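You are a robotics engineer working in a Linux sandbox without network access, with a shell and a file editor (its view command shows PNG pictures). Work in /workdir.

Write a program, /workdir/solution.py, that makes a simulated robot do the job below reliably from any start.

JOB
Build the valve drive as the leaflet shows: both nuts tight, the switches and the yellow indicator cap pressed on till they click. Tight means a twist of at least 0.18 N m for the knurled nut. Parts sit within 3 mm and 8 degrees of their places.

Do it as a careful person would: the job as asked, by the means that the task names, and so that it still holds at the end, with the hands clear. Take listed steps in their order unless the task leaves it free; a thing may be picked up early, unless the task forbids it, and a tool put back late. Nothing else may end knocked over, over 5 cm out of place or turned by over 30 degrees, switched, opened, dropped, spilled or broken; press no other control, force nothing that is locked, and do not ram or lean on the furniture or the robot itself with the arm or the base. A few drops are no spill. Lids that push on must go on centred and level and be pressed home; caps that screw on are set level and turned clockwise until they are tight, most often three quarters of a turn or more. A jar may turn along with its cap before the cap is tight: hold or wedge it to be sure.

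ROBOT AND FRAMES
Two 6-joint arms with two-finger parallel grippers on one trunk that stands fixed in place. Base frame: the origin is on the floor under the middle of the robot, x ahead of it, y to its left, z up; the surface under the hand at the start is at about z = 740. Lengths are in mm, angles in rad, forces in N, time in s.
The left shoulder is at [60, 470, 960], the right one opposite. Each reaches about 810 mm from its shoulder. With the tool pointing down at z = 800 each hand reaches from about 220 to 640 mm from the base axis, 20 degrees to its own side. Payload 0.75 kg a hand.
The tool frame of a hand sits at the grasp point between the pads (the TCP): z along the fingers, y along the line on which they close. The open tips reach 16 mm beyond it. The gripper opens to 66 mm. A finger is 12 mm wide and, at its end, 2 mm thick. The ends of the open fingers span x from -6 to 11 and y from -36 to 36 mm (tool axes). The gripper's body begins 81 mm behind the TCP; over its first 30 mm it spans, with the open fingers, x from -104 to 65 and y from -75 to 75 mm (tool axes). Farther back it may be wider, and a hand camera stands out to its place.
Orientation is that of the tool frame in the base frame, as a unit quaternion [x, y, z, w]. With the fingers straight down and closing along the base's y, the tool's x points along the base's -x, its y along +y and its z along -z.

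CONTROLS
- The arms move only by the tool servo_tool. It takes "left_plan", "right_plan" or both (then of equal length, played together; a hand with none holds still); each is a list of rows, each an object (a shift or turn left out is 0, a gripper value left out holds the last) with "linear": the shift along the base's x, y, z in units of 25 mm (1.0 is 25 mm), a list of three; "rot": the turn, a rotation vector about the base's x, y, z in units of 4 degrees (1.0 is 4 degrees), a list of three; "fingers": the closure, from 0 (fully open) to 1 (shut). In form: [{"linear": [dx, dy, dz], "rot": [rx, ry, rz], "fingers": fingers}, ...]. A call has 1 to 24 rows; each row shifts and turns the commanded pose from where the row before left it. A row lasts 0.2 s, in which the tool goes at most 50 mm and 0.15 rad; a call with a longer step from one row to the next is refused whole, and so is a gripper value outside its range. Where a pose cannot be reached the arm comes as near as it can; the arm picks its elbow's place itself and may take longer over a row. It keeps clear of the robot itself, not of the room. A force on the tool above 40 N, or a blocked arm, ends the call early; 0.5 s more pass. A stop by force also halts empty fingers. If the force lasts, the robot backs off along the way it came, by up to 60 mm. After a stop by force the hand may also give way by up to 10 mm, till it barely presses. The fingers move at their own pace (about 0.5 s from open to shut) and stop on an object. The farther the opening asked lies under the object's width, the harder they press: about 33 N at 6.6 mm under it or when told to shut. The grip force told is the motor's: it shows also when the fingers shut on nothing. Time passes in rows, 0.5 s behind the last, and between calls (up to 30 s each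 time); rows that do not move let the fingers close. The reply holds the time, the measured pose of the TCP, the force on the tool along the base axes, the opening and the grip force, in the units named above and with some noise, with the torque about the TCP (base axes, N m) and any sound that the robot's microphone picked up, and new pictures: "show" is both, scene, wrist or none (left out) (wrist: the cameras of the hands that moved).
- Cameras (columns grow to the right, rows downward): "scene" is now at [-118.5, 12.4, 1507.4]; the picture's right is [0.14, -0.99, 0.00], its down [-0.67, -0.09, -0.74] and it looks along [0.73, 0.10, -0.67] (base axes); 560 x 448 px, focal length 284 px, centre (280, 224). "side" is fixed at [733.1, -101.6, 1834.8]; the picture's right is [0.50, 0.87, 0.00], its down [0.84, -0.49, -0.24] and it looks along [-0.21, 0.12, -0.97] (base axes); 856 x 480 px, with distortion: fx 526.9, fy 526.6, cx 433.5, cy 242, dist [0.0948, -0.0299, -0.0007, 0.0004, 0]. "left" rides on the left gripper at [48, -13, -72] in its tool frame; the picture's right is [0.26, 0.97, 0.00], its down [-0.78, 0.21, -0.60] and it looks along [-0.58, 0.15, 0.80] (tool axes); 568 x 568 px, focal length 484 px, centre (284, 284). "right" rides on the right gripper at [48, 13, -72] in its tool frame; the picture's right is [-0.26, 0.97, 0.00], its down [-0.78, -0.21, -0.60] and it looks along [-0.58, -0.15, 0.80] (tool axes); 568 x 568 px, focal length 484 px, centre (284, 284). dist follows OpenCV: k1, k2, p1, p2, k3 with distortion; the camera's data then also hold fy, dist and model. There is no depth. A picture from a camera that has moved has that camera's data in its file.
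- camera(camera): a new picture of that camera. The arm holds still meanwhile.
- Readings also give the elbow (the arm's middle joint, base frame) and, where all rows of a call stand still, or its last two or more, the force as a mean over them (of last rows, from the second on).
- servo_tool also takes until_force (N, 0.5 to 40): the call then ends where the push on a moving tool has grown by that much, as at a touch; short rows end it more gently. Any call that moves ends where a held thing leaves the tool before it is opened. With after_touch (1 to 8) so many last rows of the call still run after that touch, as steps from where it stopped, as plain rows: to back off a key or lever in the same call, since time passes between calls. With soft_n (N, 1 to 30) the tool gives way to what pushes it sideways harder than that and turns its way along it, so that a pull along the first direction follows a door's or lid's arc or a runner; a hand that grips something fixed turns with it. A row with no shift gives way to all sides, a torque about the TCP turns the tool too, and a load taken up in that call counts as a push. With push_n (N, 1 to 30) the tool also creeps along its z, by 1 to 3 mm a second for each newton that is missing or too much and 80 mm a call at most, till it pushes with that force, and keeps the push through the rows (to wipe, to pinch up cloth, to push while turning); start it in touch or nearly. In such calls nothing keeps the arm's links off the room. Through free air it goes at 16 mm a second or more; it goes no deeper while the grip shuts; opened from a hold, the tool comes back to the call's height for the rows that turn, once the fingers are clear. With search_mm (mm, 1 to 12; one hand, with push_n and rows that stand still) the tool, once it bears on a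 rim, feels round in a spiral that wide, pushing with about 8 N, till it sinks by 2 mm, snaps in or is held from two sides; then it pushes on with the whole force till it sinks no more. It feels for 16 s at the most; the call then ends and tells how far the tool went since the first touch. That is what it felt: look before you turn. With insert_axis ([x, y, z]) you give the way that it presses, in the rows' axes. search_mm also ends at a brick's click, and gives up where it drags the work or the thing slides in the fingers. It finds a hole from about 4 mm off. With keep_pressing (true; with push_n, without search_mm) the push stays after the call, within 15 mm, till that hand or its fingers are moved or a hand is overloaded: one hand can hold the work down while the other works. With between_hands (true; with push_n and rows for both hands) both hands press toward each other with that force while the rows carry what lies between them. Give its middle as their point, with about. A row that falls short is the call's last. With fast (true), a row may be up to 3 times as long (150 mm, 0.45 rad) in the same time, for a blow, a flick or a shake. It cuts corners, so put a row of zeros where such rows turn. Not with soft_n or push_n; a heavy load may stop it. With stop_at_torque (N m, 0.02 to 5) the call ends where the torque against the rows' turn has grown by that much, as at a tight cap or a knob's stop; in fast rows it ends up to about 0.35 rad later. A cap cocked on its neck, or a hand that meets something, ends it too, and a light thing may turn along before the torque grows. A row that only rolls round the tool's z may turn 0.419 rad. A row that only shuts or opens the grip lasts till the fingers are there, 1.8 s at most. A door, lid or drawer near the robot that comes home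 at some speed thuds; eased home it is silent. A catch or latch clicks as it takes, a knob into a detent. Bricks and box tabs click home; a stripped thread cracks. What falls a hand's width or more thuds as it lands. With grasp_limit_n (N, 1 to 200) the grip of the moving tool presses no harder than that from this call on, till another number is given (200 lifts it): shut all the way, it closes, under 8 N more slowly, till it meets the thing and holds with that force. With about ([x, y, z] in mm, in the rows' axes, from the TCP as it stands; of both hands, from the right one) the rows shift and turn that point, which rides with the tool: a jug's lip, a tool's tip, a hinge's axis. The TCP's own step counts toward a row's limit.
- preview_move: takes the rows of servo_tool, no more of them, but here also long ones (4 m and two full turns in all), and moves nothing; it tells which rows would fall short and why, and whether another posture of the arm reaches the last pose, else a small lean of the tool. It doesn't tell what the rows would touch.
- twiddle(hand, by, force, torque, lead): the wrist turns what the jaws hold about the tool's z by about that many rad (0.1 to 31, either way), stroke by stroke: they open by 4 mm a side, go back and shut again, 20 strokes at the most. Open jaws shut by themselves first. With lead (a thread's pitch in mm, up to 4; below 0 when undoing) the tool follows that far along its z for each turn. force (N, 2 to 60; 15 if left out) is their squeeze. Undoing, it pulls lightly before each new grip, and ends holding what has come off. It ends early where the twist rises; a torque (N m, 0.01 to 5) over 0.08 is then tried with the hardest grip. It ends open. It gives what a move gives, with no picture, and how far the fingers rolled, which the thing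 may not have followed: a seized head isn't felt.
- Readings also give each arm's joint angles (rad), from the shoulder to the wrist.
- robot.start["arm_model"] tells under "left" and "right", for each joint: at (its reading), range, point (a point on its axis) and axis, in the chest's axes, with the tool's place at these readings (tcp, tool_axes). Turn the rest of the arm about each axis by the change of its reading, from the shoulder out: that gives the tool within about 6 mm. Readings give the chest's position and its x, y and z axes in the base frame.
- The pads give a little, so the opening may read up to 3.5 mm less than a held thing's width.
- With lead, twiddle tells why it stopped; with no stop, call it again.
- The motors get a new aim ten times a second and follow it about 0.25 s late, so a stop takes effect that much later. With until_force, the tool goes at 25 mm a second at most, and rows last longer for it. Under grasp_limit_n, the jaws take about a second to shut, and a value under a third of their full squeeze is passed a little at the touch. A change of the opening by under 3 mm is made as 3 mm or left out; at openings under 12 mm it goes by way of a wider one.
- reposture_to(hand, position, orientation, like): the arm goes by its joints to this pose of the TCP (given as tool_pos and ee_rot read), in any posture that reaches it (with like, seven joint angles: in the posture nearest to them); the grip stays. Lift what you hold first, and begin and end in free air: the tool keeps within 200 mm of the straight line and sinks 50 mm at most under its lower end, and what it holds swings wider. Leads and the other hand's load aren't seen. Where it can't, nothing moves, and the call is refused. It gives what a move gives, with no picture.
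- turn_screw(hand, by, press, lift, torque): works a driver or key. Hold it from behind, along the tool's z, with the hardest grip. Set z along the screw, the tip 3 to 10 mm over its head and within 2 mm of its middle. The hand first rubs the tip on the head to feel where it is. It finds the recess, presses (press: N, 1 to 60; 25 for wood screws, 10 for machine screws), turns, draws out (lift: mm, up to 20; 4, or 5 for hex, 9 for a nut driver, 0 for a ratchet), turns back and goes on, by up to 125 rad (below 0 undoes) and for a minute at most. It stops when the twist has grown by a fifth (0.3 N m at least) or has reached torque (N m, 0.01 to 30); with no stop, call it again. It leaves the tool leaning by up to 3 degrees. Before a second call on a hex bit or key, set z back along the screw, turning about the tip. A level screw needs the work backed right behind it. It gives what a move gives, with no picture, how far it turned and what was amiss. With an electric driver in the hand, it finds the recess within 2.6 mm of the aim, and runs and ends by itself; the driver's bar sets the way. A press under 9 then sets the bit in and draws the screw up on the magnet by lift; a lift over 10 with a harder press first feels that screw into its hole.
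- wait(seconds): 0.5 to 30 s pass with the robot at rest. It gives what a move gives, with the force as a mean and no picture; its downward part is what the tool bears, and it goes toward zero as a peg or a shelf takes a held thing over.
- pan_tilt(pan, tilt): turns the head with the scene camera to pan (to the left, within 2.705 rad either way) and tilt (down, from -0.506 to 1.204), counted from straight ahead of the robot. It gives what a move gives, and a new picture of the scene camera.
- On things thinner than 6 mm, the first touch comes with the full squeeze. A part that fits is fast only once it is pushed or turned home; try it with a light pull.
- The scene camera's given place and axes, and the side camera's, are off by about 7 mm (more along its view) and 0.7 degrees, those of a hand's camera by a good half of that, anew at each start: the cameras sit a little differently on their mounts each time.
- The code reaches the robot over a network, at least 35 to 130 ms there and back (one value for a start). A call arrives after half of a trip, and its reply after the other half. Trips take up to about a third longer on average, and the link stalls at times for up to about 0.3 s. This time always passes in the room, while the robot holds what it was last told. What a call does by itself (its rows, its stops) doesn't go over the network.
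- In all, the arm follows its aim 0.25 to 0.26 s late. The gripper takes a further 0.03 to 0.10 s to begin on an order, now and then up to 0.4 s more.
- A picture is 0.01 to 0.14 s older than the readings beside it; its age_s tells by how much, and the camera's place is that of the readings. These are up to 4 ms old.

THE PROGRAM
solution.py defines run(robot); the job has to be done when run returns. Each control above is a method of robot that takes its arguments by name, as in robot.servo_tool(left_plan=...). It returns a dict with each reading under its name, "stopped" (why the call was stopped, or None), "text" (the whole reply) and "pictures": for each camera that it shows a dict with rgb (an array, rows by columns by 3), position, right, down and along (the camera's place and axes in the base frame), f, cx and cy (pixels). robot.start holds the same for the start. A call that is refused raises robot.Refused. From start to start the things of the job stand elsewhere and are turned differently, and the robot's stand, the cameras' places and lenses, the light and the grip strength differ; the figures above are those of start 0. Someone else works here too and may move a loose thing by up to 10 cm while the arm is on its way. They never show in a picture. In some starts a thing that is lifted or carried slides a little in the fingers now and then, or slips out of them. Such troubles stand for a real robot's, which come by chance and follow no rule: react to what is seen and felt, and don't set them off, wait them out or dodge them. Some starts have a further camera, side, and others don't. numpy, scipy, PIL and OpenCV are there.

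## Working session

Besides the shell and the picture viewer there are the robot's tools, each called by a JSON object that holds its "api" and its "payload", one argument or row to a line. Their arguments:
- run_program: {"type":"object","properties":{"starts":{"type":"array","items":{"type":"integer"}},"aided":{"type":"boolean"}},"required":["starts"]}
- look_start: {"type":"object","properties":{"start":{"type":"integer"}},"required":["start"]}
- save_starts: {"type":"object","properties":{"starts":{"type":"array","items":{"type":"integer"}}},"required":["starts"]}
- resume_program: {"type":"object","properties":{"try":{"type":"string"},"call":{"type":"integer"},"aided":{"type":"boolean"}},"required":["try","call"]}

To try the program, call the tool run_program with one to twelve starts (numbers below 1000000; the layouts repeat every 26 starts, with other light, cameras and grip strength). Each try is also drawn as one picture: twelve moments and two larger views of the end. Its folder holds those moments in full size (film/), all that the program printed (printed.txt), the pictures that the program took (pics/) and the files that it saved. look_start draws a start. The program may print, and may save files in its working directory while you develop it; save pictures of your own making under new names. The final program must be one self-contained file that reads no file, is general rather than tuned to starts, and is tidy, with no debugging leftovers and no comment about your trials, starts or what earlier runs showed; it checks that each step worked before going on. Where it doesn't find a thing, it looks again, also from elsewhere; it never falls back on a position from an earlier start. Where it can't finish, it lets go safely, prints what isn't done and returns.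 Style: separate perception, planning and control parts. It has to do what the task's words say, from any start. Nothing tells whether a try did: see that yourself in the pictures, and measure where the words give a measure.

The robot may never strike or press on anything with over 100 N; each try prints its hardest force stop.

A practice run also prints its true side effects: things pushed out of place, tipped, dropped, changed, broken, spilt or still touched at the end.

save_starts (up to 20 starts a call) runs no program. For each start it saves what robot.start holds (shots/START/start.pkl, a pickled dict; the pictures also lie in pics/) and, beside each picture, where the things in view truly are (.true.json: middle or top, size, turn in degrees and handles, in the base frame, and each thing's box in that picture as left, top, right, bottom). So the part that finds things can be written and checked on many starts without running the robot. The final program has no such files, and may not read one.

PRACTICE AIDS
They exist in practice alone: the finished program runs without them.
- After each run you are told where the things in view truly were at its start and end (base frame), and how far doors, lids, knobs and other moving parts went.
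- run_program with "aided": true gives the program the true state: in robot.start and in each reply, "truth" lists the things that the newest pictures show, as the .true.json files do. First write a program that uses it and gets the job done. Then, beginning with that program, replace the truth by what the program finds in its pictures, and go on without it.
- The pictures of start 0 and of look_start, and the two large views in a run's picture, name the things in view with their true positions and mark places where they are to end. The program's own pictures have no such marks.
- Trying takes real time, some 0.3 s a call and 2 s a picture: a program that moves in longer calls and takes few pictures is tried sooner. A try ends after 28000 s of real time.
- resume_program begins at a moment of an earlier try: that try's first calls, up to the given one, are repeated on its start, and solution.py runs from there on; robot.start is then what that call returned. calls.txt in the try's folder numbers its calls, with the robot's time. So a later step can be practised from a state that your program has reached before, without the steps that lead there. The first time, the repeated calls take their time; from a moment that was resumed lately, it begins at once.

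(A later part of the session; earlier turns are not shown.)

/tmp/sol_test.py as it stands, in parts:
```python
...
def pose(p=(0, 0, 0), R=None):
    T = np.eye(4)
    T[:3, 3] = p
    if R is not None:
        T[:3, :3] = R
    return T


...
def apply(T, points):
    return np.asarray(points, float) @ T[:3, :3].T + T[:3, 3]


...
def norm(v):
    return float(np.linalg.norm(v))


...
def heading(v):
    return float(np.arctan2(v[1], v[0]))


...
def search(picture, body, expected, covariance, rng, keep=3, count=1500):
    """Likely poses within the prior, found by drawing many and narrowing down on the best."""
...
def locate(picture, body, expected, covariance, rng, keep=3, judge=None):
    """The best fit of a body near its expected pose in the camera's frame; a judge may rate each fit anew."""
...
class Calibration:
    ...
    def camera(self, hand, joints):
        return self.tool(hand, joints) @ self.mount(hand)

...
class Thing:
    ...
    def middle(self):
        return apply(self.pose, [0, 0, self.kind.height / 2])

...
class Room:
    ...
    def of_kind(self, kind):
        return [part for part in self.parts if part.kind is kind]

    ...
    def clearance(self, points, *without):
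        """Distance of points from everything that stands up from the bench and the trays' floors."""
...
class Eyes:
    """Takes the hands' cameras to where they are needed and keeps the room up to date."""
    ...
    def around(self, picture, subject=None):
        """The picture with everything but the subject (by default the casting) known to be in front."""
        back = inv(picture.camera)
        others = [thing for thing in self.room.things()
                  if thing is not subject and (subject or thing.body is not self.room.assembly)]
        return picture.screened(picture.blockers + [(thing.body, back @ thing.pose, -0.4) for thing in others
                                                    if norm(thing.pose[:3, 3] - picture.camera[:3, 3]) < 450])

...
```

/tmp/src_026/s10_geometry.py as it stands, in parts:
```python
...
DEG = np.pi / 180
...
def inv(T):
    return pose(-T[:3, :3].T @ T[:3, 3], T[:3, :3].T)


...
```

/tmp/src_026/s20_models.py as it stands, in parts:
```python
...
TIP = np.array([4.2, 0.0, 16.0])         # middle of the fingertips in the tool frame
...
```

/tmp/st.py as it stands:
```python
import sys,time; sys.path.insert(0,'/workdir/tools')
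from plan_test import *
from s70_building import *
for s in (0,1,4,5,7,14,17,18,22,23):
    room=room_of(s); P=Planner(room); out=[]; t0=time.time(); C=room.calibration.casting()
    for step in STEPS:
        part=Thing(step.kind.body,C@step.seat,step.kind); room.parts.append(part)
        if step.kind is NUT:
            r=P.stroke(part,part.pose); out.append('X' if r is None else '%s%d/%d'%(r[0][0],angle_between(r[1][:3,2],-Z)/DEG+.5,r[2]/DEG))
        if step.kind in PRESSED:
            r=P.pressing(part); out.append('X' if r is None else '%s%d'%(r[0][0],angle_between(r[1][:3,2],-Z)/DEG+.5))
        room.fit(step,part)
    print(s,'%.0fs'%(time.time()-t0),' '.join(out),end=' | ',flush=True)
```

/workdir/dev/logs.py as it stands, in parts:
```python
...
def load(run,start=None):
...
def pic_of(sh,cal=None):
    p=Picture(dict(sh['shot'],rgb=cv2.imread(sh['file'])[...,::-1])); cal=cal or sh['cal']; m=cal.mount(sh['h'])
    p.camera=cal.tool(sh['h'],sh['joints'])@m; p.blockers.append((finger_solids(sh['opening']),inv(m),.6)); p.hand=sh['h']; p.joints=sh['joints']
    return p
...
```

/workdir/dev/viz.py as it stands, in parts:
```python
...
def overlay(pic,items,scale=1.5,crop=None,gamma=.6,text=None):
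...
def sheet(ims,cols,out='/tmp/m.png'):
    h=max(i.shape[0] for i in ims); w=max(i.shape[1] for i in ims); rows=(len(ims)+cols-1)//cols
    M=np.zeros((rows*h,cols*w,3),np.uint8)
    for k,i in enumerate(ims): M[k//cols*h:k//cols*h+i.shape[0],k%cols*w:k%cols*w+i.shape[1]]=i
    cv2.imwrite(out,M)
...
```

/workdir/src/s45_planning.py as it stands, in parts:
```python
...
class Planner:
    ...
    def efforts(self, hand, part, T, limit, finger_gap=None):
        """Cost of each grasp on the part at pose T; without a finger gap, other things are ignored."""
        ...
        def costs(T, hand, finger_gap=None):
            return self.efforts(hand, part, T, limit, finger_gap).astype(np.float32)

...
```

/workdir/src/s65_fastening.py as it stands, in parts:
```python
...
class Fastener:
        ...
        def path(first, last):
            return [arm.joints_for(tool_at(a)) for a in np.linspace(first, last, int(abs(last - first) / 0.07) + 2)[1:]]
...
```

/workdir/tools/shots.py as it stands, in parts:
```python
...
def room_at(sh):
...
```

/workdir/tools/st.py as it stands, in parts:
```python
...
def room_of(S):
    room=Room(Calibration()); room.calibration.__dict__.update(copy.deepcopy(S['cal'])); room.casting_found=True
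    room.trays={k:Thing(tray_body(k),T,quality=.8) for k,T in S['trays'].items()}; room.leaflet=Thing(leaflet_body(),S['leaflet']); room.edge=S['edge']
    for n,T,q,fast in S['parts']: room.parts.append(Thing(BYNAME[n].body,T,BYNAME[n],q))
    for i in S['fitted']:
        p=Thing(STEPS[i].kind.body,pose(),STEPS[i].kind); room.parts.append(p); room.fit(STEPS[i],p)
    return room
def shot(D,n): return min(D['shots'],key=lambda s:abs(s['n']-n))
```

```bash
cd /workdir; cat > /tmp/tray.py <<'E'
import sys; sys.path.insert(0,'/workdir/dev'); sys.path.insert(0,'/workdir/tools')
from logs import *
from shots import room_at
from multiprocessing import Pool
def one(a):
    run,start=a; D=load(run,start); out=[]; rng=np.random.default_rng(0)
    for sh in D['shots']:
        if not ({'pick','examine','set_down'} & set(sh['stack'][:4])) or 'file' not in sh or sh['opening']<20: continue
        p=pic_of(sh); room=room_at(sh); E=Eyes.__new__(Eyes); E.room=room
        for side,tray in room.trays.items():
            if norm(tray.pose[:2,3]-p.camera[:2,3])>300: continue
            r=[]
            for shift in (3,13):
                spread = p.spread([shift, shift, 2.5], np.array([0.5, 0.5, shift / 3]) * DEG)
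                fit=locate(E.around(p,tray),tray.body,inv(p.camera)@tray.pose,spread,rng,2)
                r.append((fit.agreement,fit.support,gap(p.camera@fit.pose,tray.pose)[[0,1,2,5]]*[1,1,1,57]))
            out.append((start,sh['n'],side,r))
    return out
if __name__=='__main__':
    R=sum(Pool(4).map(one,[(26,s) for s in (63,60,77,32,57,39)]),[])
    pickle.dump(R,open('/tmp/tray.pkl','wb'))
    ok=[r for r in R if r[3][0][0]>.6 and r[3][0][1]>25]
    print(len(R),len(ok),np.percentile([r[3][0][0] for r in ok],[5,25,50,75]))
    for s,n,side,(a,b) in R:
        if (b[1]>12 and (norm(b[2]-a[2])>3 or a[0]<.6)) or (s==63 and 200<n<245): print(s,n,side,'%.2f %3.0f'%a[:2],a[2],'| %.2f %3.0f'%b[:2],b[2])
E
nproc; python3 /tmp/tray.py
```

```text
2
228 115 [0.6 0.7 0.7 0.8]
63 44 left 0.75  45 [ 0.  -4.4 -1.6 -1. ] | 0.79  47 [-4.7 -5.3  0.  -1.1]
63 62 left 0.54  23 [-1.2 -0.  -0.9  0.2] | 0.74  28 [-1.9 -2.7 -0.2  0.3]
63 205 right 0.21  12 [-3.3 -3.2 -3.8  0.6] | 0.61  28 [-15.4  -9.1  -0.7   5.3]
63 212 right 0.06   2 [ 0.3 -0.1 -0.2  0.1] | 0.00   0 [-0.  0.  0.  0.]
63 227 right 0.36  44 [-10.5  -6.3   3.   -0.3] | 0.66  79 [-21.9 -13.    1.9   5.1]
63 229 right 0.33  31 [ 1.2 -1.9  6.2  1.5] | 0.64  72 [-21.8 -13.5   1.6   5. ]
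63 238 right 0.20   6 [ 0.4 -6.3 -6.1  1.1] | 0.74  26 [-18.9 -12.1  -0.7   4.8]
63 245 right 0.43  12 [-15.7  -0.3  -2.1   1.5] | 0.53  15 [-16.1  -1.2   0.    3.8]
60 52 left 0.72  30 [-1.8  9.3  4.9  1.9] | 0.74  32 [ 4.4 14.2  0.6  1.9]
60 54 left 0.74  34 [ 2.4  1.8  3.4 -0. ] | 0.76  36 [7.2 2.7 0.3 0. ]
60 61 left 0.70  18 [ 1.4  1.1  2.2 -0. ] | 0.73  18 [4.8 3.3 0.3 0. ]
60 74 left 0.70  17 [ 0.7  0.8  0.4 -0.2] | 0.72  19 [ 4.4  2.  -0.2 -0.2]
60 165 left 0.71  25 [1.4 1.  1.9 0.2] | 0.75  26 [3.  3.5 0.3 0.2]
60 167 left 0.73  27 [1.5 1.1 1.9 0.2] | 0.78  29 [3.1 3.6 0.3 0.1]
60 240 right 0.61  24 [ 2.4  0.7  0.8 -0.5] | 0.68  26 [ 4.1 -5.7  0.1  0.2]
60 253 right 0.64  85 [ 4.2  1.7 -0.5  0.4] | 0.65  89 [ 7.  -6.5 -1.4  0.5]
60 264 right 0.50  42 [-1.1 -0.1  1.5  0. ] | 0.54  45 [ 2.6 -6.8  0.1  0.3]
77 105 left 0.72  23 [0.2 0.4 0.1 0.3] | 0.80  26 [0.1 3.5 0.  0.3]
77 164 left 0.84  72 [ 0.5  0.3  2.4 -0.3] | 0.83  76 [ 3.8  1.7  0.3 -0.3]
77 230 right 0.51  12 [ 1.5  0.5  1.1 -0.2] | 0.58  14 [ 3.4  1.7  0.8 -1.3]
77 239 right 0.74  34 [ 0.9  3.   0.9 -0.1] | 0.74  36 [-2.4  8.1  2.1 -1.5]
77 245 right 0.70  55 [-0.1  3.9  1.1 -0.6] | 0.76  60 [-0.7  7.9  2.2 -2.2]
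77 286 right 0.65  34 [ 4.3 -3.6 -1.9  0.1] | 0.61  36 [10.6  2.4 -3.9  0.5]
77 396 right 0.65  53 [ 1.1  2.9 -1.   1.1] | 0.72  59 [-0.2  5.9  0.5  0.2]
77 403 right 0.71  25 [-0.3 -1.4  1.7 -0. ] | 0.75  29 [-0.2 -8.5 -0.9  0.2]
77 500 right 0.73  23 [ 1.9 -0.1  0.1  1.4] | 0.78  24 [ 2.1 -3.6 -0.   1. ]
77 535 right 0.81  16 [-2.   0.   2.9  0.3] | 0.84  20 [-11.8   0.1  -1.3   0.7]
77 584 right 0.74  29 [ 2.1  1.  -0.1  0.1] | 0.76  27 [ 4.9 -0.3 -0.2 -0.5]
77 632 right 0.79  36 [1.  0.2 1.3 0.1] | 0.78  35 [9.6 0.1 1.1 0.1]
77 671 right 0.81  39 [ 1.   0.1  2.  -0. ] | 0.85  41 [ 8.8 -1.9  0.4 -0. ]
32 134 left 0.67  68 [-4.  -0.2 -1.7 -0. ] | 0.67  67 [-3.9  3.  -0.3 -0.6]
32 229 left 0.64  58 [ 1.  -1.2 -3.8 -0.6] | 0.73  65 [-2.2 -1.9 -0.8  0.6]
57 237 right 0.63  20 [-1.1 -2.  -1.9  0.2] | 0.66  20 [-1.3 -7.1  0.1  0.5]
57 412 right 0.62  56 [ 2.1  2.3 -0.2 -0.3] | 0.65  61 [ 2.1  6.  -0.6 -0.2]
57 428 right 0.78  33 [ 0.5 -0.3  1.   0.1] | 0.78  33 [ 0.2 -5.3 -0.4  0.1]
57 567 right 0.61  36 [ 2.1 -1.2  0.4 -0.1] | 0.65  38 [ 4.8 -3.7 -0.8  0.3]
57 598 right 0.71  73 [ 1.1 -2.4  3.4 -0.2] | 0.72  73 [-6.7 -2.6  2.9 -0.2]
57 603 right 0.71  31 [-1.8  0.  -1.9 -0.2] | 0.61  25 [-7.6 -0.1 -0.2  1.1]
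57 663 right 0.82  58 [ 2.9  1.8 -0.8 -0. ] | 0.79  58 [ 3.  -5.5 -0.9 -0.1]
57 677 right 0.80  67 [-1.9  6.9  0.7  0.1] | 0.85  70 [-10.2   6.4   3.5   0.1]
57 686 right 0.75  70 [-0.  -1.6  1.2 -0. ] | 0.72  67 [ 4.  -1.4  0.6 -0. ]
57 703 right 0.67  54 [-2.8  4.5 -0.1  0.2] | 0.75  57 [-15.   10.9   3.2   0.5]
57 707 right 0.56  51 [ 6.9 -2.7 -2.4 -0.1] | 0.67  60 [ 8.3 -2.1 -2.9 -0.9]
57 713 right 0.69  22 [ 0.2 -0.2  1.6  0.3] | 0.79  21 [-6.6 -5.2 -0.7  1.6]
39 226 right 0.73  94 [ 0.3  2.1 -2.7 -0.3] | 0.69  90 [-5.6  2.7  0.  -0.3]
39 361 right 0.79  49 [-1.3  2.9  1.3  0.1] | 0.81  49 [-6.2  3.5  3.1  0.1]
39 485 right 0.76  19 [ 0.9 -3.5 -2.1  0.1] | 0.57  14 [ 11.4 -11.8  -0.5  -6. ]
39 492 right 0.79  16 [-1.1 -1.6  0.1  0.3] | 0.75  13 [ 0.3 -6.1  0.1 -0.5]
39 494 right 0.78  33 [-0.2 -0.8  1.4  0.2] | 0.80  31 [ 3.1 -4.1 -1.3 -0.4]
39 500 right 0.76  82 [ 0.6 -0.7  1.3  0.3] | 0.66  71 [ 0.9  0.2  0.5 -2.5]
39 504 right 0.72  83 [-0.8  0.4 -1.   1.6] | 0.76  88 [-1.8  4.6 -0.1  1.2]
39 539 right 0.71  21 [ 0.9  2.6  1.5 -0.1] | 0.69  12 [-14.2   8.8  -1.3  -0.8]
39 546 right 0.77  81 [ 2.1  1.6  1.  -0.1] | 0.65  69 [ 2.9  2.6  0.4 -3.1]
39 550 right 0.76  89 [-1.3  3.9 -2.1 -0.5] | 0.70  81 [-1.9  0.2 -1.   0.1]
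39 608 right 0.77  32 [ 1.1  3.2  0.6 -0.1] | 0.58  24 [-10.3   6.5  -1.2  -3.6]
39 651 right 0.65  55 [-0.3  1.9 -4.9 -0.2] | 0.60  46 [-14.7   6.8   4.6  -1.8]
```

```bash
cd /workdir; cat tools/mock.py; cat tools/sub.py; cat tools/st.py
```

```text
"mock.py layouts: runs the control flow on an ideal arm with stubbed perception"
import sys; sys.path.insert(0,'/workdir/tools'); sys.path.insert(0,'/workdir/dev')
from plan_test import room_of
from rig import *
class Mock:
    class Refused(Exception): pass
    def __init__(s):
        s.cmd={h:pose([330,-170*SIDE[h],1030],tool_axes(0)) for h in HANDS}; s.open={h:66. for h in HANDS}; s.t=0; s.B=None; s.start=s.reply(); s.turns={}
    def reply(s,stopped=None,heard=None):
        r=dict(stopped=stopped,text='',heard=heard,time_s=s.t)
        for h in HANDS:
            q=inverse(h,s.cmd[h]); p=q
            for _ in range(3): p=q-lag_of(p)[0]
            T=forward(h,p); r.update({h+'_tool_pos':T[:3,3],h+'_ee_rot':Rotation.from_matrix(T[:3,:3]).as_quat(),h+'_gripper_width':s.open[h],h+'_force':[0,0,0],h+'_wrist_torque':[0,0,0]})
        return r
    def servo_tool(s,stop_at_torque=None,fast=False,**plans):
        (k,rows),=plans.items(); h=k[:-5]; s.t+=.2*len(rows)+.6; stopped=None
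        for r in rows:
            st=np.r_[np.array(r['linear'])*25,np.array(r['rot'])*4*DEG]
            if norm(st[:3])>50*(1+2*fast) or norm(st[3:])>.15*(1+2*fast): raise s.Refused('long row')
            s.cmd[h]=nudged(s.cmd[h],st)
            if 'fingers' in r:
                s.open[h]=66*(1-r['fingers']); f=sys._getframe()
                while f and r['fingers']==1:
                    if f.f_code.co_name=='pick': s.open[h]=f.f_locals['width']-1
                    if f.f_code.co_name=='screw': s.open[h]=24.5
                    f=f.f_back
        if stop_at_torque:
            f=sys._getframe()
            while f.f_code.co_name!='screw': f=f.f_back
            if f.f_locals['height']<=0: stopped='the torque grew'
        return s.reply(stopped,'snap' if any(x.function=='push_home' for x in __import__('inspect').stack(0)) else None)
    def reposture_to(s,hand,position,orientation,like): s.t+=1; s.cmd[hand]=pose(position,Rotation.from_quat(orientation).as_matrix()); return s.reply()
import s25_kinematics as K, s50_arm
_lag=K.lag_of
def lag_of(q): return _lag(q)[0],np.full(6,1e-4)
s50_arm.lag_of=lag_of
for n in map(int,sys.argv[1:] or range(26)):
    r=Mock(); B=Builder(r); room=room_of(n); B.room.__dict__.update({k:v for k,v in room.__dict__.items() if k!='calibration'}); B.room.calibration.set_casting(room.calibration.casting())
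    notes=[]
    for m in list(sys.modules.values()):
        if getattr(m,'__name__','')[:1]=='s' and m.__name__[1:3].isdigit(): m.log=lambda *a: notes.append(a)
    E=B.eyes; E.survey=lambda:[E.park(a) for a in B.arms.values()]; E.snap=lambda arm:None; E.inspect=lambda a,p:True; E.check_hold=lambda a,p:True; E.learn_casting=lambda p,*a:True; gone=[]
    E.snap=lambda arm:1; B.room.lose=lambda p,f=B.room.lose:(gone.append(p),f(p))
    def find(k):
        B.room.lost.pop(k,None)
        if gone: B.room.parts.append(gone.pop())
    E.find=find
    def seen(pic,part,exp): part.pose=B.room.calibration.casting()@exp; return True
    E.seen_on_casting=seen; B.handler.height=lambda arm,f=B.handler.height:f(arm)
    t0=time.process_time(); print(n,end=' '); B.build()
    print('   %.0fs cpu %.0f'%(r.t,time.process_time()-t0),'moves',sum(a[0]=='transfer' for a in notes),[tuple(round(x) if isinstance(x,float) else x for x in a[1:]) for a in notes if a[0]=='stroke'],sorted({a[1] for a in notes if a[0]=='SETBACK'}),flush=True)
def sub(f,a,b,n=1):
    f='/workdir/src/'+f if '/' not in f else f
    import glob; f=glob.glob(f+'*')[0] if not f.endswith('.py') else f
    s=open(f).read(); assert s.count(a)>=1,(f,a); assert n!=1 or s.count(a)==1,(f,a,s.count(a)); open(f,'w').write(s.replace(a,b))
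def between(f,a,b,new):
    "replace from the start of a up to (not including) b"
    import glob; f=glob.glob('/workdir/src/'+f+'*')[0]; s=open(f).read(); i=s.index(a); j=s.index(b,i) if b else len(s); assert s.count(a)==1,(a,s.count(a)); open(f,'w').write(s[:i]+new+s[j:])
"helpers: a room and planner from a mark of a run"
import sys; sys.path.insert(0,'/workdir/dev')
from logs import *
def room_of(S):
    room=Room(Calibration()); room.calibration.__dict__.update(copy.deepcopy(S['cal'])); room.casting_found=True
    room.trays={k:Thing(tray_body(k),T,quality=.8) for k,T in S['trays'].items()}; room.leaflet=Thing(leaflet_body(),S['leaflet']); room.edge=S['edge']
    for n,T,q,fast in S['parts']: room.parts.append(Thing(BYNAME[n].body,T,BYNAME[n],q))
    for i in S['fitted']:
        p=Thing(STEPS[i].kind.body,pose(),STEPS[i].kind); room.parts.append(p); room.fit(STEPS[i],p)
    return room
def shot(D,n): return min(D['shots'],key=lambda s:abs(s['n']-n))
```

```bash
cd /workdir; cat > /tmp/a.py <<'E'
import sys; sys.path.insert(0,'/workdir/tools')
from st import *
from shots import room_at
D=load(26,60); print(sorted(D['marks']))
ims=[]
for n in (600,605,609,634,636,647,651,661):
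    room=room_of(D['marks'][n]); P=Planner(room)
    sw=[p for p in room.of_kind(SWITCH) if p.middle[0]<430]
    if not sw: continue
    part=sw[0]; tr=room.trays['right']; print(n,'tray',tr.pose[:2,3],round(heading(tr.pose[:3,0])/DEG,1),'in tray',(inv(tr.pose)@part.pose)[:3,3],part.pose[2,:3], 'clear',room.clearance(apply(part.pose,part.corners),part).min())
    G=grasps_of(SWITCH,part.tumbled)
    for h in ('right',):
        c=P.efforts(h,part,part.pose,1.0,PICK_GAP); c0=P.efforts(h,part,part.pose,1.0)
        i=np.argsort((c.min(1)+G.costs))[:4]; print('  ',np.isfinite(c).sum(),np.isfinite(c0).sum(),c.min(1)[i],G.costs[i],[apply(G.poses[k,0],TIP).round(1) for k in i])
    sh=shot(D,n); p=pic_of(sh); b=inv(p.camera)
    ims.append(overlay(p,[(t.body,b@t.pose,(0,0,255)) for t in (part,tr)],.6,text=str(n)))
sheet(ims,4)
E
python3 /tmp/a.py; grep -n "def gripper_points" -A32 src/s20_models.py
```

```text
[48, 72, 94, 120, 142, 163, 187, 211, 251, 253, 465, 475, 600, 605, 609, 634, 636, 647, 651, 655, 661, 663]
600 tray [ 524.8 -152.3] 0.2 in tray [-128.7 -116.3    5.8] [-0.  1.  0.] clear 3.2971102170448603
   22 68 [1.4 0.8 2.3 1.1] [6.1 6.8 5.5 6.8] [array([0. , 0. , 7.9]), array([0., 0., 8.]), array([0. , 0. , 7.8]), array([0., 0., 8.])]
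605 tray [ 521.2 -153. ] -0.1 in tray [-124.8 -115.9    6.2] [0. 1. 0.] clear -0.6082367873622161
   4 72 [3.7 3.7 3.5 3.5] [8.3 8.3 9.1 9.1] [array([0., 0., 8.]), array([0., 0., 8.]), array([0. , 0. , 7.9]), array([0. , 0. , 7.9])]
609 tray [ 518.4 -153.1] -0.1 in tray [-122.7 -116.2    5.8] [ 0.  1. -0.] clear -0.12907522970800756
   0 68 [inf inf inf inf] [8.2 8.6 7.4 7.8] [array([-4.3,  0. , 12.9]), array([ 0. ,  0. , 12.9]), array([-4.3,  0. , 13. ]), array([ 0.,  0., 13.])]
634 tray [ 518.4 -153.1] -0.1 in tray [-122.7 -116.2    5.8] [ 0.  1. -0.] clear -0.12907522970800756
   0 68 [inf inf inf inf] [8.2 8.6 7.4 7.8] [array([-4.3,  0. , 12.9]), array([ 0. ,  0. , 12.9]), array([-4.3,  0. , 13. ]), array([ 0.,  0., 13.])]
647 tray [ 523.1 -152. ] -0.4 in tray [-125.6 -116.2    5.9] [-0.  1. -0.] clear 0.31664018558353746
   6 68 [4.  4.  3.3 3.3] [8.3 8.3 9.1 9.1] [array([0., 0., 8.]), array([0., 0., 8.]), array([0. , 0. , 7.9]), array([0. , 0. , 7.9])]
651 tray [ 520.1 -152.2] -0.4 in tray [-123.3 -115.9    5.7] [ 0.  1. -0.] clear -0.42967924972890614
   0 60 [inf inf inf inf] [8.2 8.6 7.4 7.8] [array([-4.3,  0. , 12.9]), array([ 0. ,  0. , 12.9]), array([-4.3,  0. , 13. ]), array([ 0.,  0., 13.])]
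661 tray [ 521.7 -149.4] -0.3 in tray [-122.6 -118.8    5.4] [0. 1. 0.] clear -0.18119938452480255
   0 66 [inf inf inf inf] [8.2 8.6 7.4 7.8] [array([-4.3,  0. , 12.9]), array([ 0. ,  0. , 12.9]), array([-4.3,  0. , 13. ]), array([ 0.,  0., 13.])]
50:def gripper_points(hand, opening):
51-    """Points on the skin of the fingers and of the gripper's body (tool frame)."""
52-    fingers, body = [], []
53-    for side in (-1, 1):
54-        for back in (0, 3, 7, 12, 18, 24, 30, 36, 43, 50, 57, 64, 72):
55-            front, width, thick = 9.2 + 0.33 * back, 10 + 0.67 * back, 1.6 + 0.34 * back
56-            fingers += [finger_point(side, opening, front, back, out) for out in np.linspace(0, thick, 2 + back // 20)]
57-            fingers += [finger_point(side, opening, front - width * share ** 1.4, back, out)
58-                        for share in np.linspace(0, 1, 3 + back // 24)[1:] for out in (0, thick)]
59-    rail = (-24, 34), (-75, 75), (-104, -80)
60-    camera = (38, 64), (13 * SIDE[hand] - 13, 13 * SIDE[hand] + 13), (-97, -71)
61-    bracket = (-108, -58), (-26, 26), (-140, -99)
62-    for xs, ys, zs in (rail, camera, bracket):
63-        grid = [np.linspace(a, b, int((b - a) / 13) + 1) for a, b in (xs, ys)]
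64-        body += [(x, y, z) for x in grid[0] for y in grid[1] for z in zs if z == zs[1] or x in xs or y in ys]
65-    return np.array(fingers), np.array(body)
66-
67-
68-# The casting's frame lies on the bench under its middle, with x toward the output wheel.
69-BENCH_Z = 740.0
70-DECK = 24.0
71-MOTOR_X, PIN_X, BUSH_X, POST_X = -55.0, (-34.0, -10.0, 17.0), 47.0, (-96.0, 96.0)
72-SHOULDERS = (45.0, 52.0, 59.0)
73-RING_TOP, PIN_TOP, BUSH_TOP, POST_TOP = 29.0, 81.0, 65.0, 95.0
74-TRAY_FLOOR, TRAY_RIM, RIB_TOP, TUBE_TOP, PLATE = 5.0, 9.0, 14.5, 20.4, 4.8
75-SWITCH_X, SWITCH_Y = 13.0, 16.3
76-LABEL_X, LABEL_Y = (-85.0, -25.3), (-20.3, -13.9)
77-
78-
79-def casting_body():
80-    body = Body()
81-    body.box((-124.6, 124.6), (-54.7, 54.7), (0, 13.3))
82-    body.rectangle((-124.6, 124.6), (-54.7, 54.7), 13.3, (50, 24))
```

View /tmp/m.png

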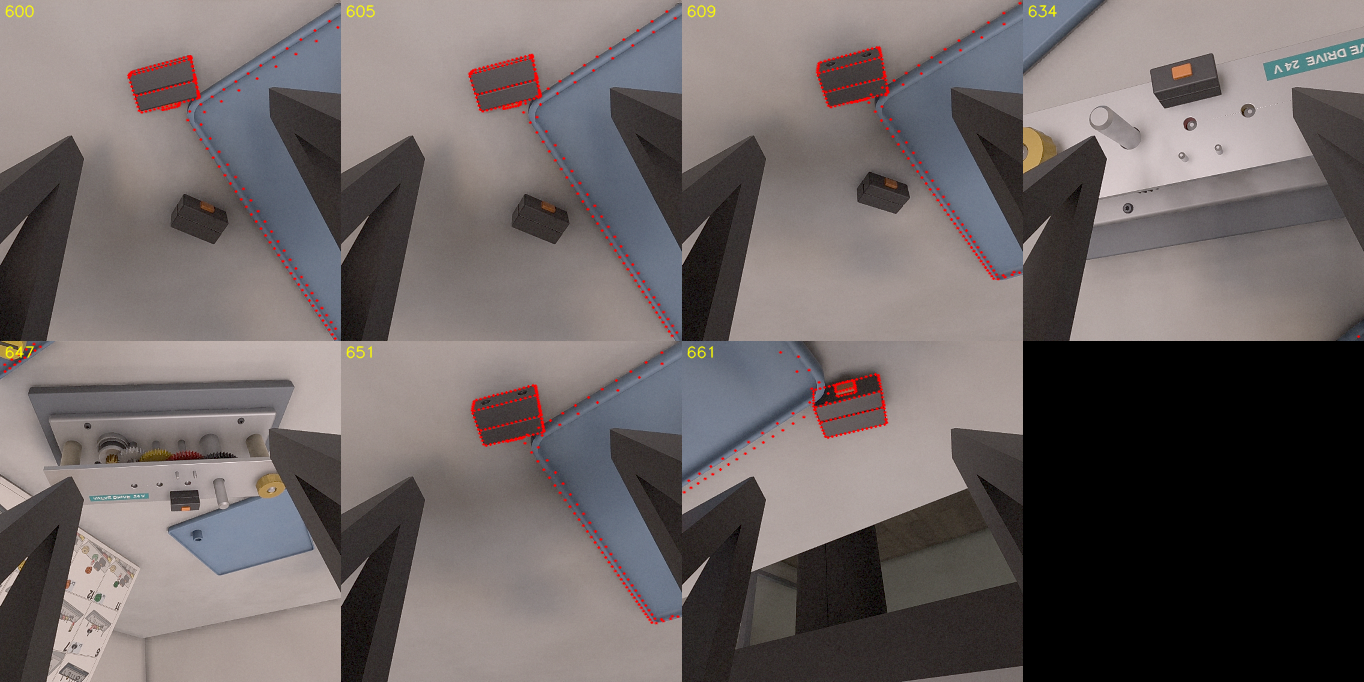

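```bash
cd /workdir; python3 - <<'E'
import glob,re,collections,numpy as np
S=collections.defaultdict(list)
for f in glob.glob('runs/02[3-6]_start*/notes.txt'):
    k=None
    for l in open(f):
        if ' == ' in l: k=l.split('== ')[1].strip()
        m=re.search(r' closed ([\d.]+) (\S+)',l)
        if m: S[k,m.group(2)].append(float(m.group(1)))
for k in sorted(S,key=str): print(k,len(S[k]),np.percentile(S[k],[0,10,50,90,100]).round(1),sorted(S[k])[-3:])
E
grep -h "at grasp" runs/02[3-6]_start*/notes.txt | cut -c1-100; grep -h "snug\|turned.*torque" runs/026_start{27,48,49,39,56,69}/notes.txt | cut -c1-110 | head -70
```

```text
('green cam', '23.00') 7 [21.6 21.6 21.8 21.8 21.8] [21.8, 21.8, 21.8]
('green cam', '27.20') 17 [25.5 25.7 25.8 26.  26.1] [26.0, 26.0, 26.1]
('indicator cap', '26') 20 [24.5 24.6 25.  25.  25.1] [25.0, 25.1, 25.1]
('motor', '11') 1 [10.1 10.1 10.1 10.1 10.1] [10.1]
('motor', '28') 34 [26.2 26.3 26.4 26.7 26.7] [26.7, 26.7, 26.7]
('nut', '26') 67 [23.  23.2 24.3 24.9 26.6] [24.9, 24.9, 26.6]
('orange cam', '23.00') 9 [21.2 21.3 21.8 21.8 21.8] [21.8, 21.8, 21.8]
('orange cam', '27.20') 12 [25.5 25.6 25.8 25.8 25.8] [25.8, 25.8, 25.8]
('output wheel', '10') 31 [8.4 8.4 8.7 8.8 8.9] [8.8, 8.9, 8.9]
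('red gear', '11') 32 [ 9.8  9.8  9.9 10.  10.1] [10.0, 10.0, 10.1]
('sleeve', '18') 67 [16.5 16.5 16.7 16.8 17. ] [17.0, 17.0, 17.0]
('switch', '12') 7 [10.9 11.  11.  11.1 11.2] [11.1, 11.1, 11.2]
('switch', '28') 42 [26.6 27.  27.  27.1 27.4] [27.2, 27.2, 27.4]
('top plate', '52') 40 [51.1 51.2 51.3 51.7 51.8] [51.7, 51.8, 51.8]
('white gear', '11') 34 [ 9.6  9.8  9.9 10.  10.1] [10.0, 10.0, 10.1]
('yellow gear', '11') 33 [ 9.7  9.8  9.9 10.  10.1] [10.0, 10.0, 10.1]
159 199s at grasp [ 1.9 -1.   1.8  0.1 -0.1  0.4] [ 4.5 -2.6  0.5]
212 292s at grasp [ 0.8  1.6  2.2 -0.1 -0.2 -0.4] [4.  2.6 6.9]
219 299s at grasp [ 0.7  1.5  2.3 -0.1 -0.6 -0. ] [1.5 3.2 9. ]
241 328s at grasp [-1.3  3.5  4.2 -0.  -0.   0.6] [-13.8  -7.1  16.6]
248 336s at grasp [ 0.8  1.9  4.2  0.1 -0.1  0.4] [-13.7 -10.8  15.7]
255 343s at grasp [-0.9  4.9  4.1 -0.1 -0.4  0.3] [-10.2  -4.3  16.5]
263 356s at grasp [ 1.6  0.8  4.7 -0.1 -0.4 -0.3] [-10.5  -8.1  17.1]
271 369s at grasp [-0.4  2.8  4.1 -0.2 -0.2  0.6] [-12.1  -7.7  15.5]
279 382s at grasp [ 0.7  2.4  4.1  0.2 -0.4  0.1] [-13.7  -9.3  17.4]
287 395s at grasp [ 0.4 -0.2  3.5  0.2 -0.1  0.7] [-15.8 -12.7  15.1]
295 408s at grasp [-2.9  3.9  4.5 -0.6  0.4  1.4] [-18.8 -10.8  22.1]
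303 422s at grasp [ 0.2  0.8  3.5 -0.  -0.1  0.8] [-11.5  -7.6  18.6]
311 435s at grasp [-2.   0.7  4.3 -0.4  0.1  0.4] [-23.5 -15.9  24.3]
319 448s at grasp [ 3.5  2.   3.9  1.  -1.2 -0.7] [1.  0.  8.1]
329 464s at grasp [-0.4  2.6  7.  -0.2 -0.7 -0. ] [-15.4  -7.6  24.7]
336 472s at grasp [ 2.5  0.6  3.5 -0.3 -0.6  0.2] [-3.1 -2.  12.7]
763 1150s at grasp [ 20.8  -5.1  54.6 -15.7  -0.3  42.1] [-0.6  5.6  0.9]
775 1175s at grasp [  71.5    2.3  102.2   46.    24.  -133.6] [ 5.2 -6.6 -2.9]
228 325s at grasp [-1.   1.7  4.5 -0.2  0.1  0.5] [-11.8  -8.3  14. ]
236 338s at grasp [-1.3  1.1  4.5 -0.4 -0.1  0.4] [-16.   -9.4  19.1]
243 345s at grasp [ 0.3  1.   4.9  0.2 -0.3  0.1] [-15.6  -9.   19.2]
251 358s at grasp [-1.4  1.2  4.1 -0.8 -0.   0.6] [-19.1 -11.6  23.3]
258 365s at grasp [-0.7  1.1  4.4 -0.3  0.1  0.8] [-21.  -13.6  21.2]
266 378s at grasp [ 0.7  1.1  4.6 -0.1  0.  -0.3] [-19.7 -13.2  22.7]
274 391s at grasp [-1.5  1.6  3.9 -0.4 -0.   0.6] [-23.7 -16.4  26.6]
282 404s at grasp [-2.4  3.7  4.9 -0.6 -0.1  0.5] [-18.7 -11.4  25.9]
289 412s at grasp [ 7.1  4.   9.   1.3 -2.  -1. ] [ 5.8  4.  17. ]
295 424s at grasp [-4.3  0.1  4.4 -1.1  0.2  0.9] [-4.2 -2.1  5.7]
304 438s at grasp [-2.2  2.3  4.5 -0.2  0.5  1.3] [-13.7  -8.4  21.9]
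311 446s at grasp [-0.  -0.5  4.4 -0.2  0.2  0.6] [-14.8 -11.9  22.7]
318 455s at grasp [ 2.5  4.4  4.9  1.4 -1.1 -0.4] [ 1.5  4.1 12.6]
327 465s at grasp [-0.   3.   6.9  0.1 -0.6  0.1] [-16.   -8.6  20.5]
334 474s at grasp [ 2.  -0.3  3.8 -0.3 -0.3 -0.9] [-14.7 -10.2  16.5]
208 280s at grasp [ 0.8  2.1  2.3 -0.3  0.2  0.4] [-0.2  5.4 11.6]
130 191s at grasp [-4.  -9.4  2.5 -0.3  0.4 -0.9] [-7.2  0.3  8.5]
120 166s at grasp [ 3.5  0.5  1.6  0.3 -0.  -0.1] [-10.5   3.2   0.8]
416 660s at grasp [ 0.8 -0.4  2.3 -0.2 -0.5  0. ] [-6.2 10.1  3. ]
474 769s at grasp [ 2.   1.3  2.7 -0.1 -0.   0.1] [3.5 1.5 1.7]
646 1126s at grasp [ 0.3 -0.   2.4  0.3  0.   0. ] [-4.8 -4.2 11.7]
187 260s at grasp [ 0.5 -0.2  3.  -0.1  0.3  0.1] [-15.3  -7.7   2.6]
233 333s at grasp [-0.9  0.9  7.2  0.2 -0.4  0.1] [-11.6  -8.6  25.8]
346 576s turned 4.27 0.98 0.05 [-11.8  10.4  -2.7] [ 0.1  0.5  1.7 -0.2 -0.2  0. ] stopped in row 3 (left hand
347 578s snug 0.13 24.80
362 594s turned 1.03 0.00 0.05 [-10.8  10.4  -1.9] [-2.9  2.1 -4.1 -0.4  0.7 -0. ] stopped in row 3 (left hand
363 596s snug 0.51 23.80
467 835s turned 183.83 0.03 -0.17 [ 4.5 -4.4  4.6] [ 0.9  1.4  0.5  0.4  0.6 -0. ] stopped in row 24 (left han
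468 836s snug 0.55 24.00
479 853s turned 8.61 0.00 -0.28 [-7.6 12.8 -1.4] [ 0.4  1.1 -1.1  0.   0.3 -0. ] stopped in row 3 (left hand):
480 854s snug 0.46 24.00
367 588s turned 144.74 0.00 -0.32 [0.5 1.8 0.4] [ 1.6  0.6 -1.2  0.  -0.4  0. ] stopped in row 21 (right hand)
368 590s snug 0.56 23.40
375 599s turned 15.75 0.00 -0.24 [1.3 2.2 0.9] [ 2.1 -1.1  1.2  0.  -0.2 -0. ] stopped in row 3 (right hand): 
376 600s snug 0.48 24.00
471 773s turned 22.81 0.26 -0.16 [7.1 9.6 2.4] [ 1.1  0.5 -0.5  0.1 -0.2 -0. ] stopped in row 4 (right hand): 
472 774s snug 0.09 23.10
482 787s turned 25.61 0.00 -0.24 [ 7.9 10.2  2.9] [ 0.3  0.7 -1.1 -0.4 -0.5  0. ] stopped in row 6 (right hand
483 788s snug 0.22 23.40
322 555s turned 149.07 0.00 -0.35 [-1.4  2.5 -1.2] [-0.9  2.1  0.3  0.3 -0.   0. ] stopped in row 21 (left han
323 557s snug 0.37 24.00
332 571s turned 15.65 0.00 -0.16 [ 0.1  1.6 -0.4] [ 0.2  0.9  0.8 -0.2 -0.3 -0. ] stopped in row 3 (left hand)
333 573s snug 0.51 24.30
482 861s turned 10.53 0.00 0.04 [-9.3  7.  -3.3] [-0.8  1.4  0.5 -0.1  0.4 -0. ] stopped in row 3 (left hand):
483 862s snug 0.30 25.00
492 873s turned 4.61 0.00 -0.29 [-8.4  9.1 -3.4] [ 0.2  0.5 -0.6  0.1  0.2  0. ] stopped in row 3 (left hand):
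493 874s snug 0.45 23.70
321 512s turned 34.60 0.00 -0.03 [ 7.8 -4.1  4.3] [-1.1  0.7 -0.2 -0.2  0.   0. ] stopped in row 6 (left hand)
322 513s snug 0.34 23.50
332 525s turned 1.58 0.00 0.03 [-9.2  9.8 -2.1] [-0.5 -0.3  0.1 -0.7  0.1  0. ] stopped in row 2 (left hand): 
333 526s snug 0.12 24.80
465 806s turned 149.95 0.29 -0.12 [-3.4  2.9 -0.5] [-1.1  0.3  0.5 -0.1  0.1 -0. ] stopped in row 20 (left han
466 808s snug 0.06 24.50
477 824s turned 2.86 0.00 -0.22 [-13.7   9.1   0.3] [ 0.3 -1.   1.7 -0.1  0.1  0. ] stopped in row 3 (left han
478 826s snug 0.51 23.80
402 632s turned 125.76 0.00 -0.24 [-5.8 -6.6 -0.1] [-0.1 -0.6 -0.4 -0.4 -0.2 -0. ] stopped in row 17 (right ha
403 634s snug 0.51 23.30
409 641s turned 2.38 0.00 -0.31 [-4.7 -3.9  0.1] [ 0.5 -0.1  0.6 -0.3  0.  -0. ] stopped in row 3 (right hand)
410 643s snug 0.52 23.90
575 956s turned 18.29 0.00 -0.08 [10.7 -5.9  2.6] [ 0.5 -0.9  1.1 -0.4  0.2  0. ] stopped in row 4 (left hand)
576 956s snug 0.17 23.50
586 969s turned 18.23 0.00 0.03 [ 9.4 -3.8  1.6] [ 0.9 -2.   0.4 -0.7 -0.1  0. ] stopped in row 4 (left hand):
587 970s snug 0.12 23.30
605 993s turned 17.89 0.00 -0.12 [12.6 -7.7  0.4] [ 0.3 -1.3 -0.9 -0.4 -0.   0. ] stopped in row 4 (left hand)
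606 994s snug 0.16 23.10
615 1006s turned 20.22 0.00 -0.03 [11.6 -6.2  2.1] [ 0.5 -1.4 -0.1 -0.7  0.4  0. ] stopped in row 4 (left hand
616 1007s snug 0.35 23.10
626 1019s turned 19.57 0.00 -0.10 [13.1 -6.5  0.9] [ 0.2 -0.9  0.5 -0.6  0.6  0. ] stopped in row 5 (left hand
627 1020s snug 0.20 23.10
638 1034s turned 19.46 0.00 -0.18 [13.8 -8.8  0.9] [ 0.6 -1.2 -0.7 -0.4  0.   0. ] stopped in row 4 (left hand
639 1035s snug 0.19 23.10
305 493s turned 114.90 0.00 -0.27 [-0.8  1.9 -0.4] [-0.4 -1.   0.4 -0.3 -0.2  0. ] stopped in row 16 (left han
306 495s snug 0.07 24.20
312 502s turned 5.71 0.00 -0.35 [-0.1  2.8 -0.1] [-0.6 -0.4  0.3  0.1  0.  -0. ] stopped in row 3 (left hand):
313 504s snug 0.49 23.20
427 717s turned 1.66 0.00 -0.13 [-14.   -7.9   0.5] [-0.1  0.9  1.3 -0.1  0.2  0. ] stopped in row 3 (right ha
428 718s snug 0.04 24.50
448 742s turned 1.10 0.00 0.01 [-11.7  -5.7  -1. ] [-0.7 -0.   0.2 -0.3  0.1  0. ] stopped in row 3 (right han
449 744s snug 0.03 24.50
469 768s turned 1.35 0.00 0.03 [-12.1  -7.4  -0.8] [-0.6 -0.3 -0.4 -0.2  0.1  0. ] stopped in row 3 (right han
470 770s snug 0.06 24.50
488 793s turned 2.42 0.00 -0.10 [-12.4  -6.4  -1. ] [-0.8 -0.1  0.6 -0.3 -0.1 -0. ] stopped in row 3 (right ha
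489 795s snug 0.05 24.50
500 807s turned 1.70 0.00 -0.07 [-13.7  -7.9   0.1] [-0.5  0.3  0.3 -0.4  0.4  0. ] stopped in row 3 (right ha
501 808s snug 0.11 24.50
```

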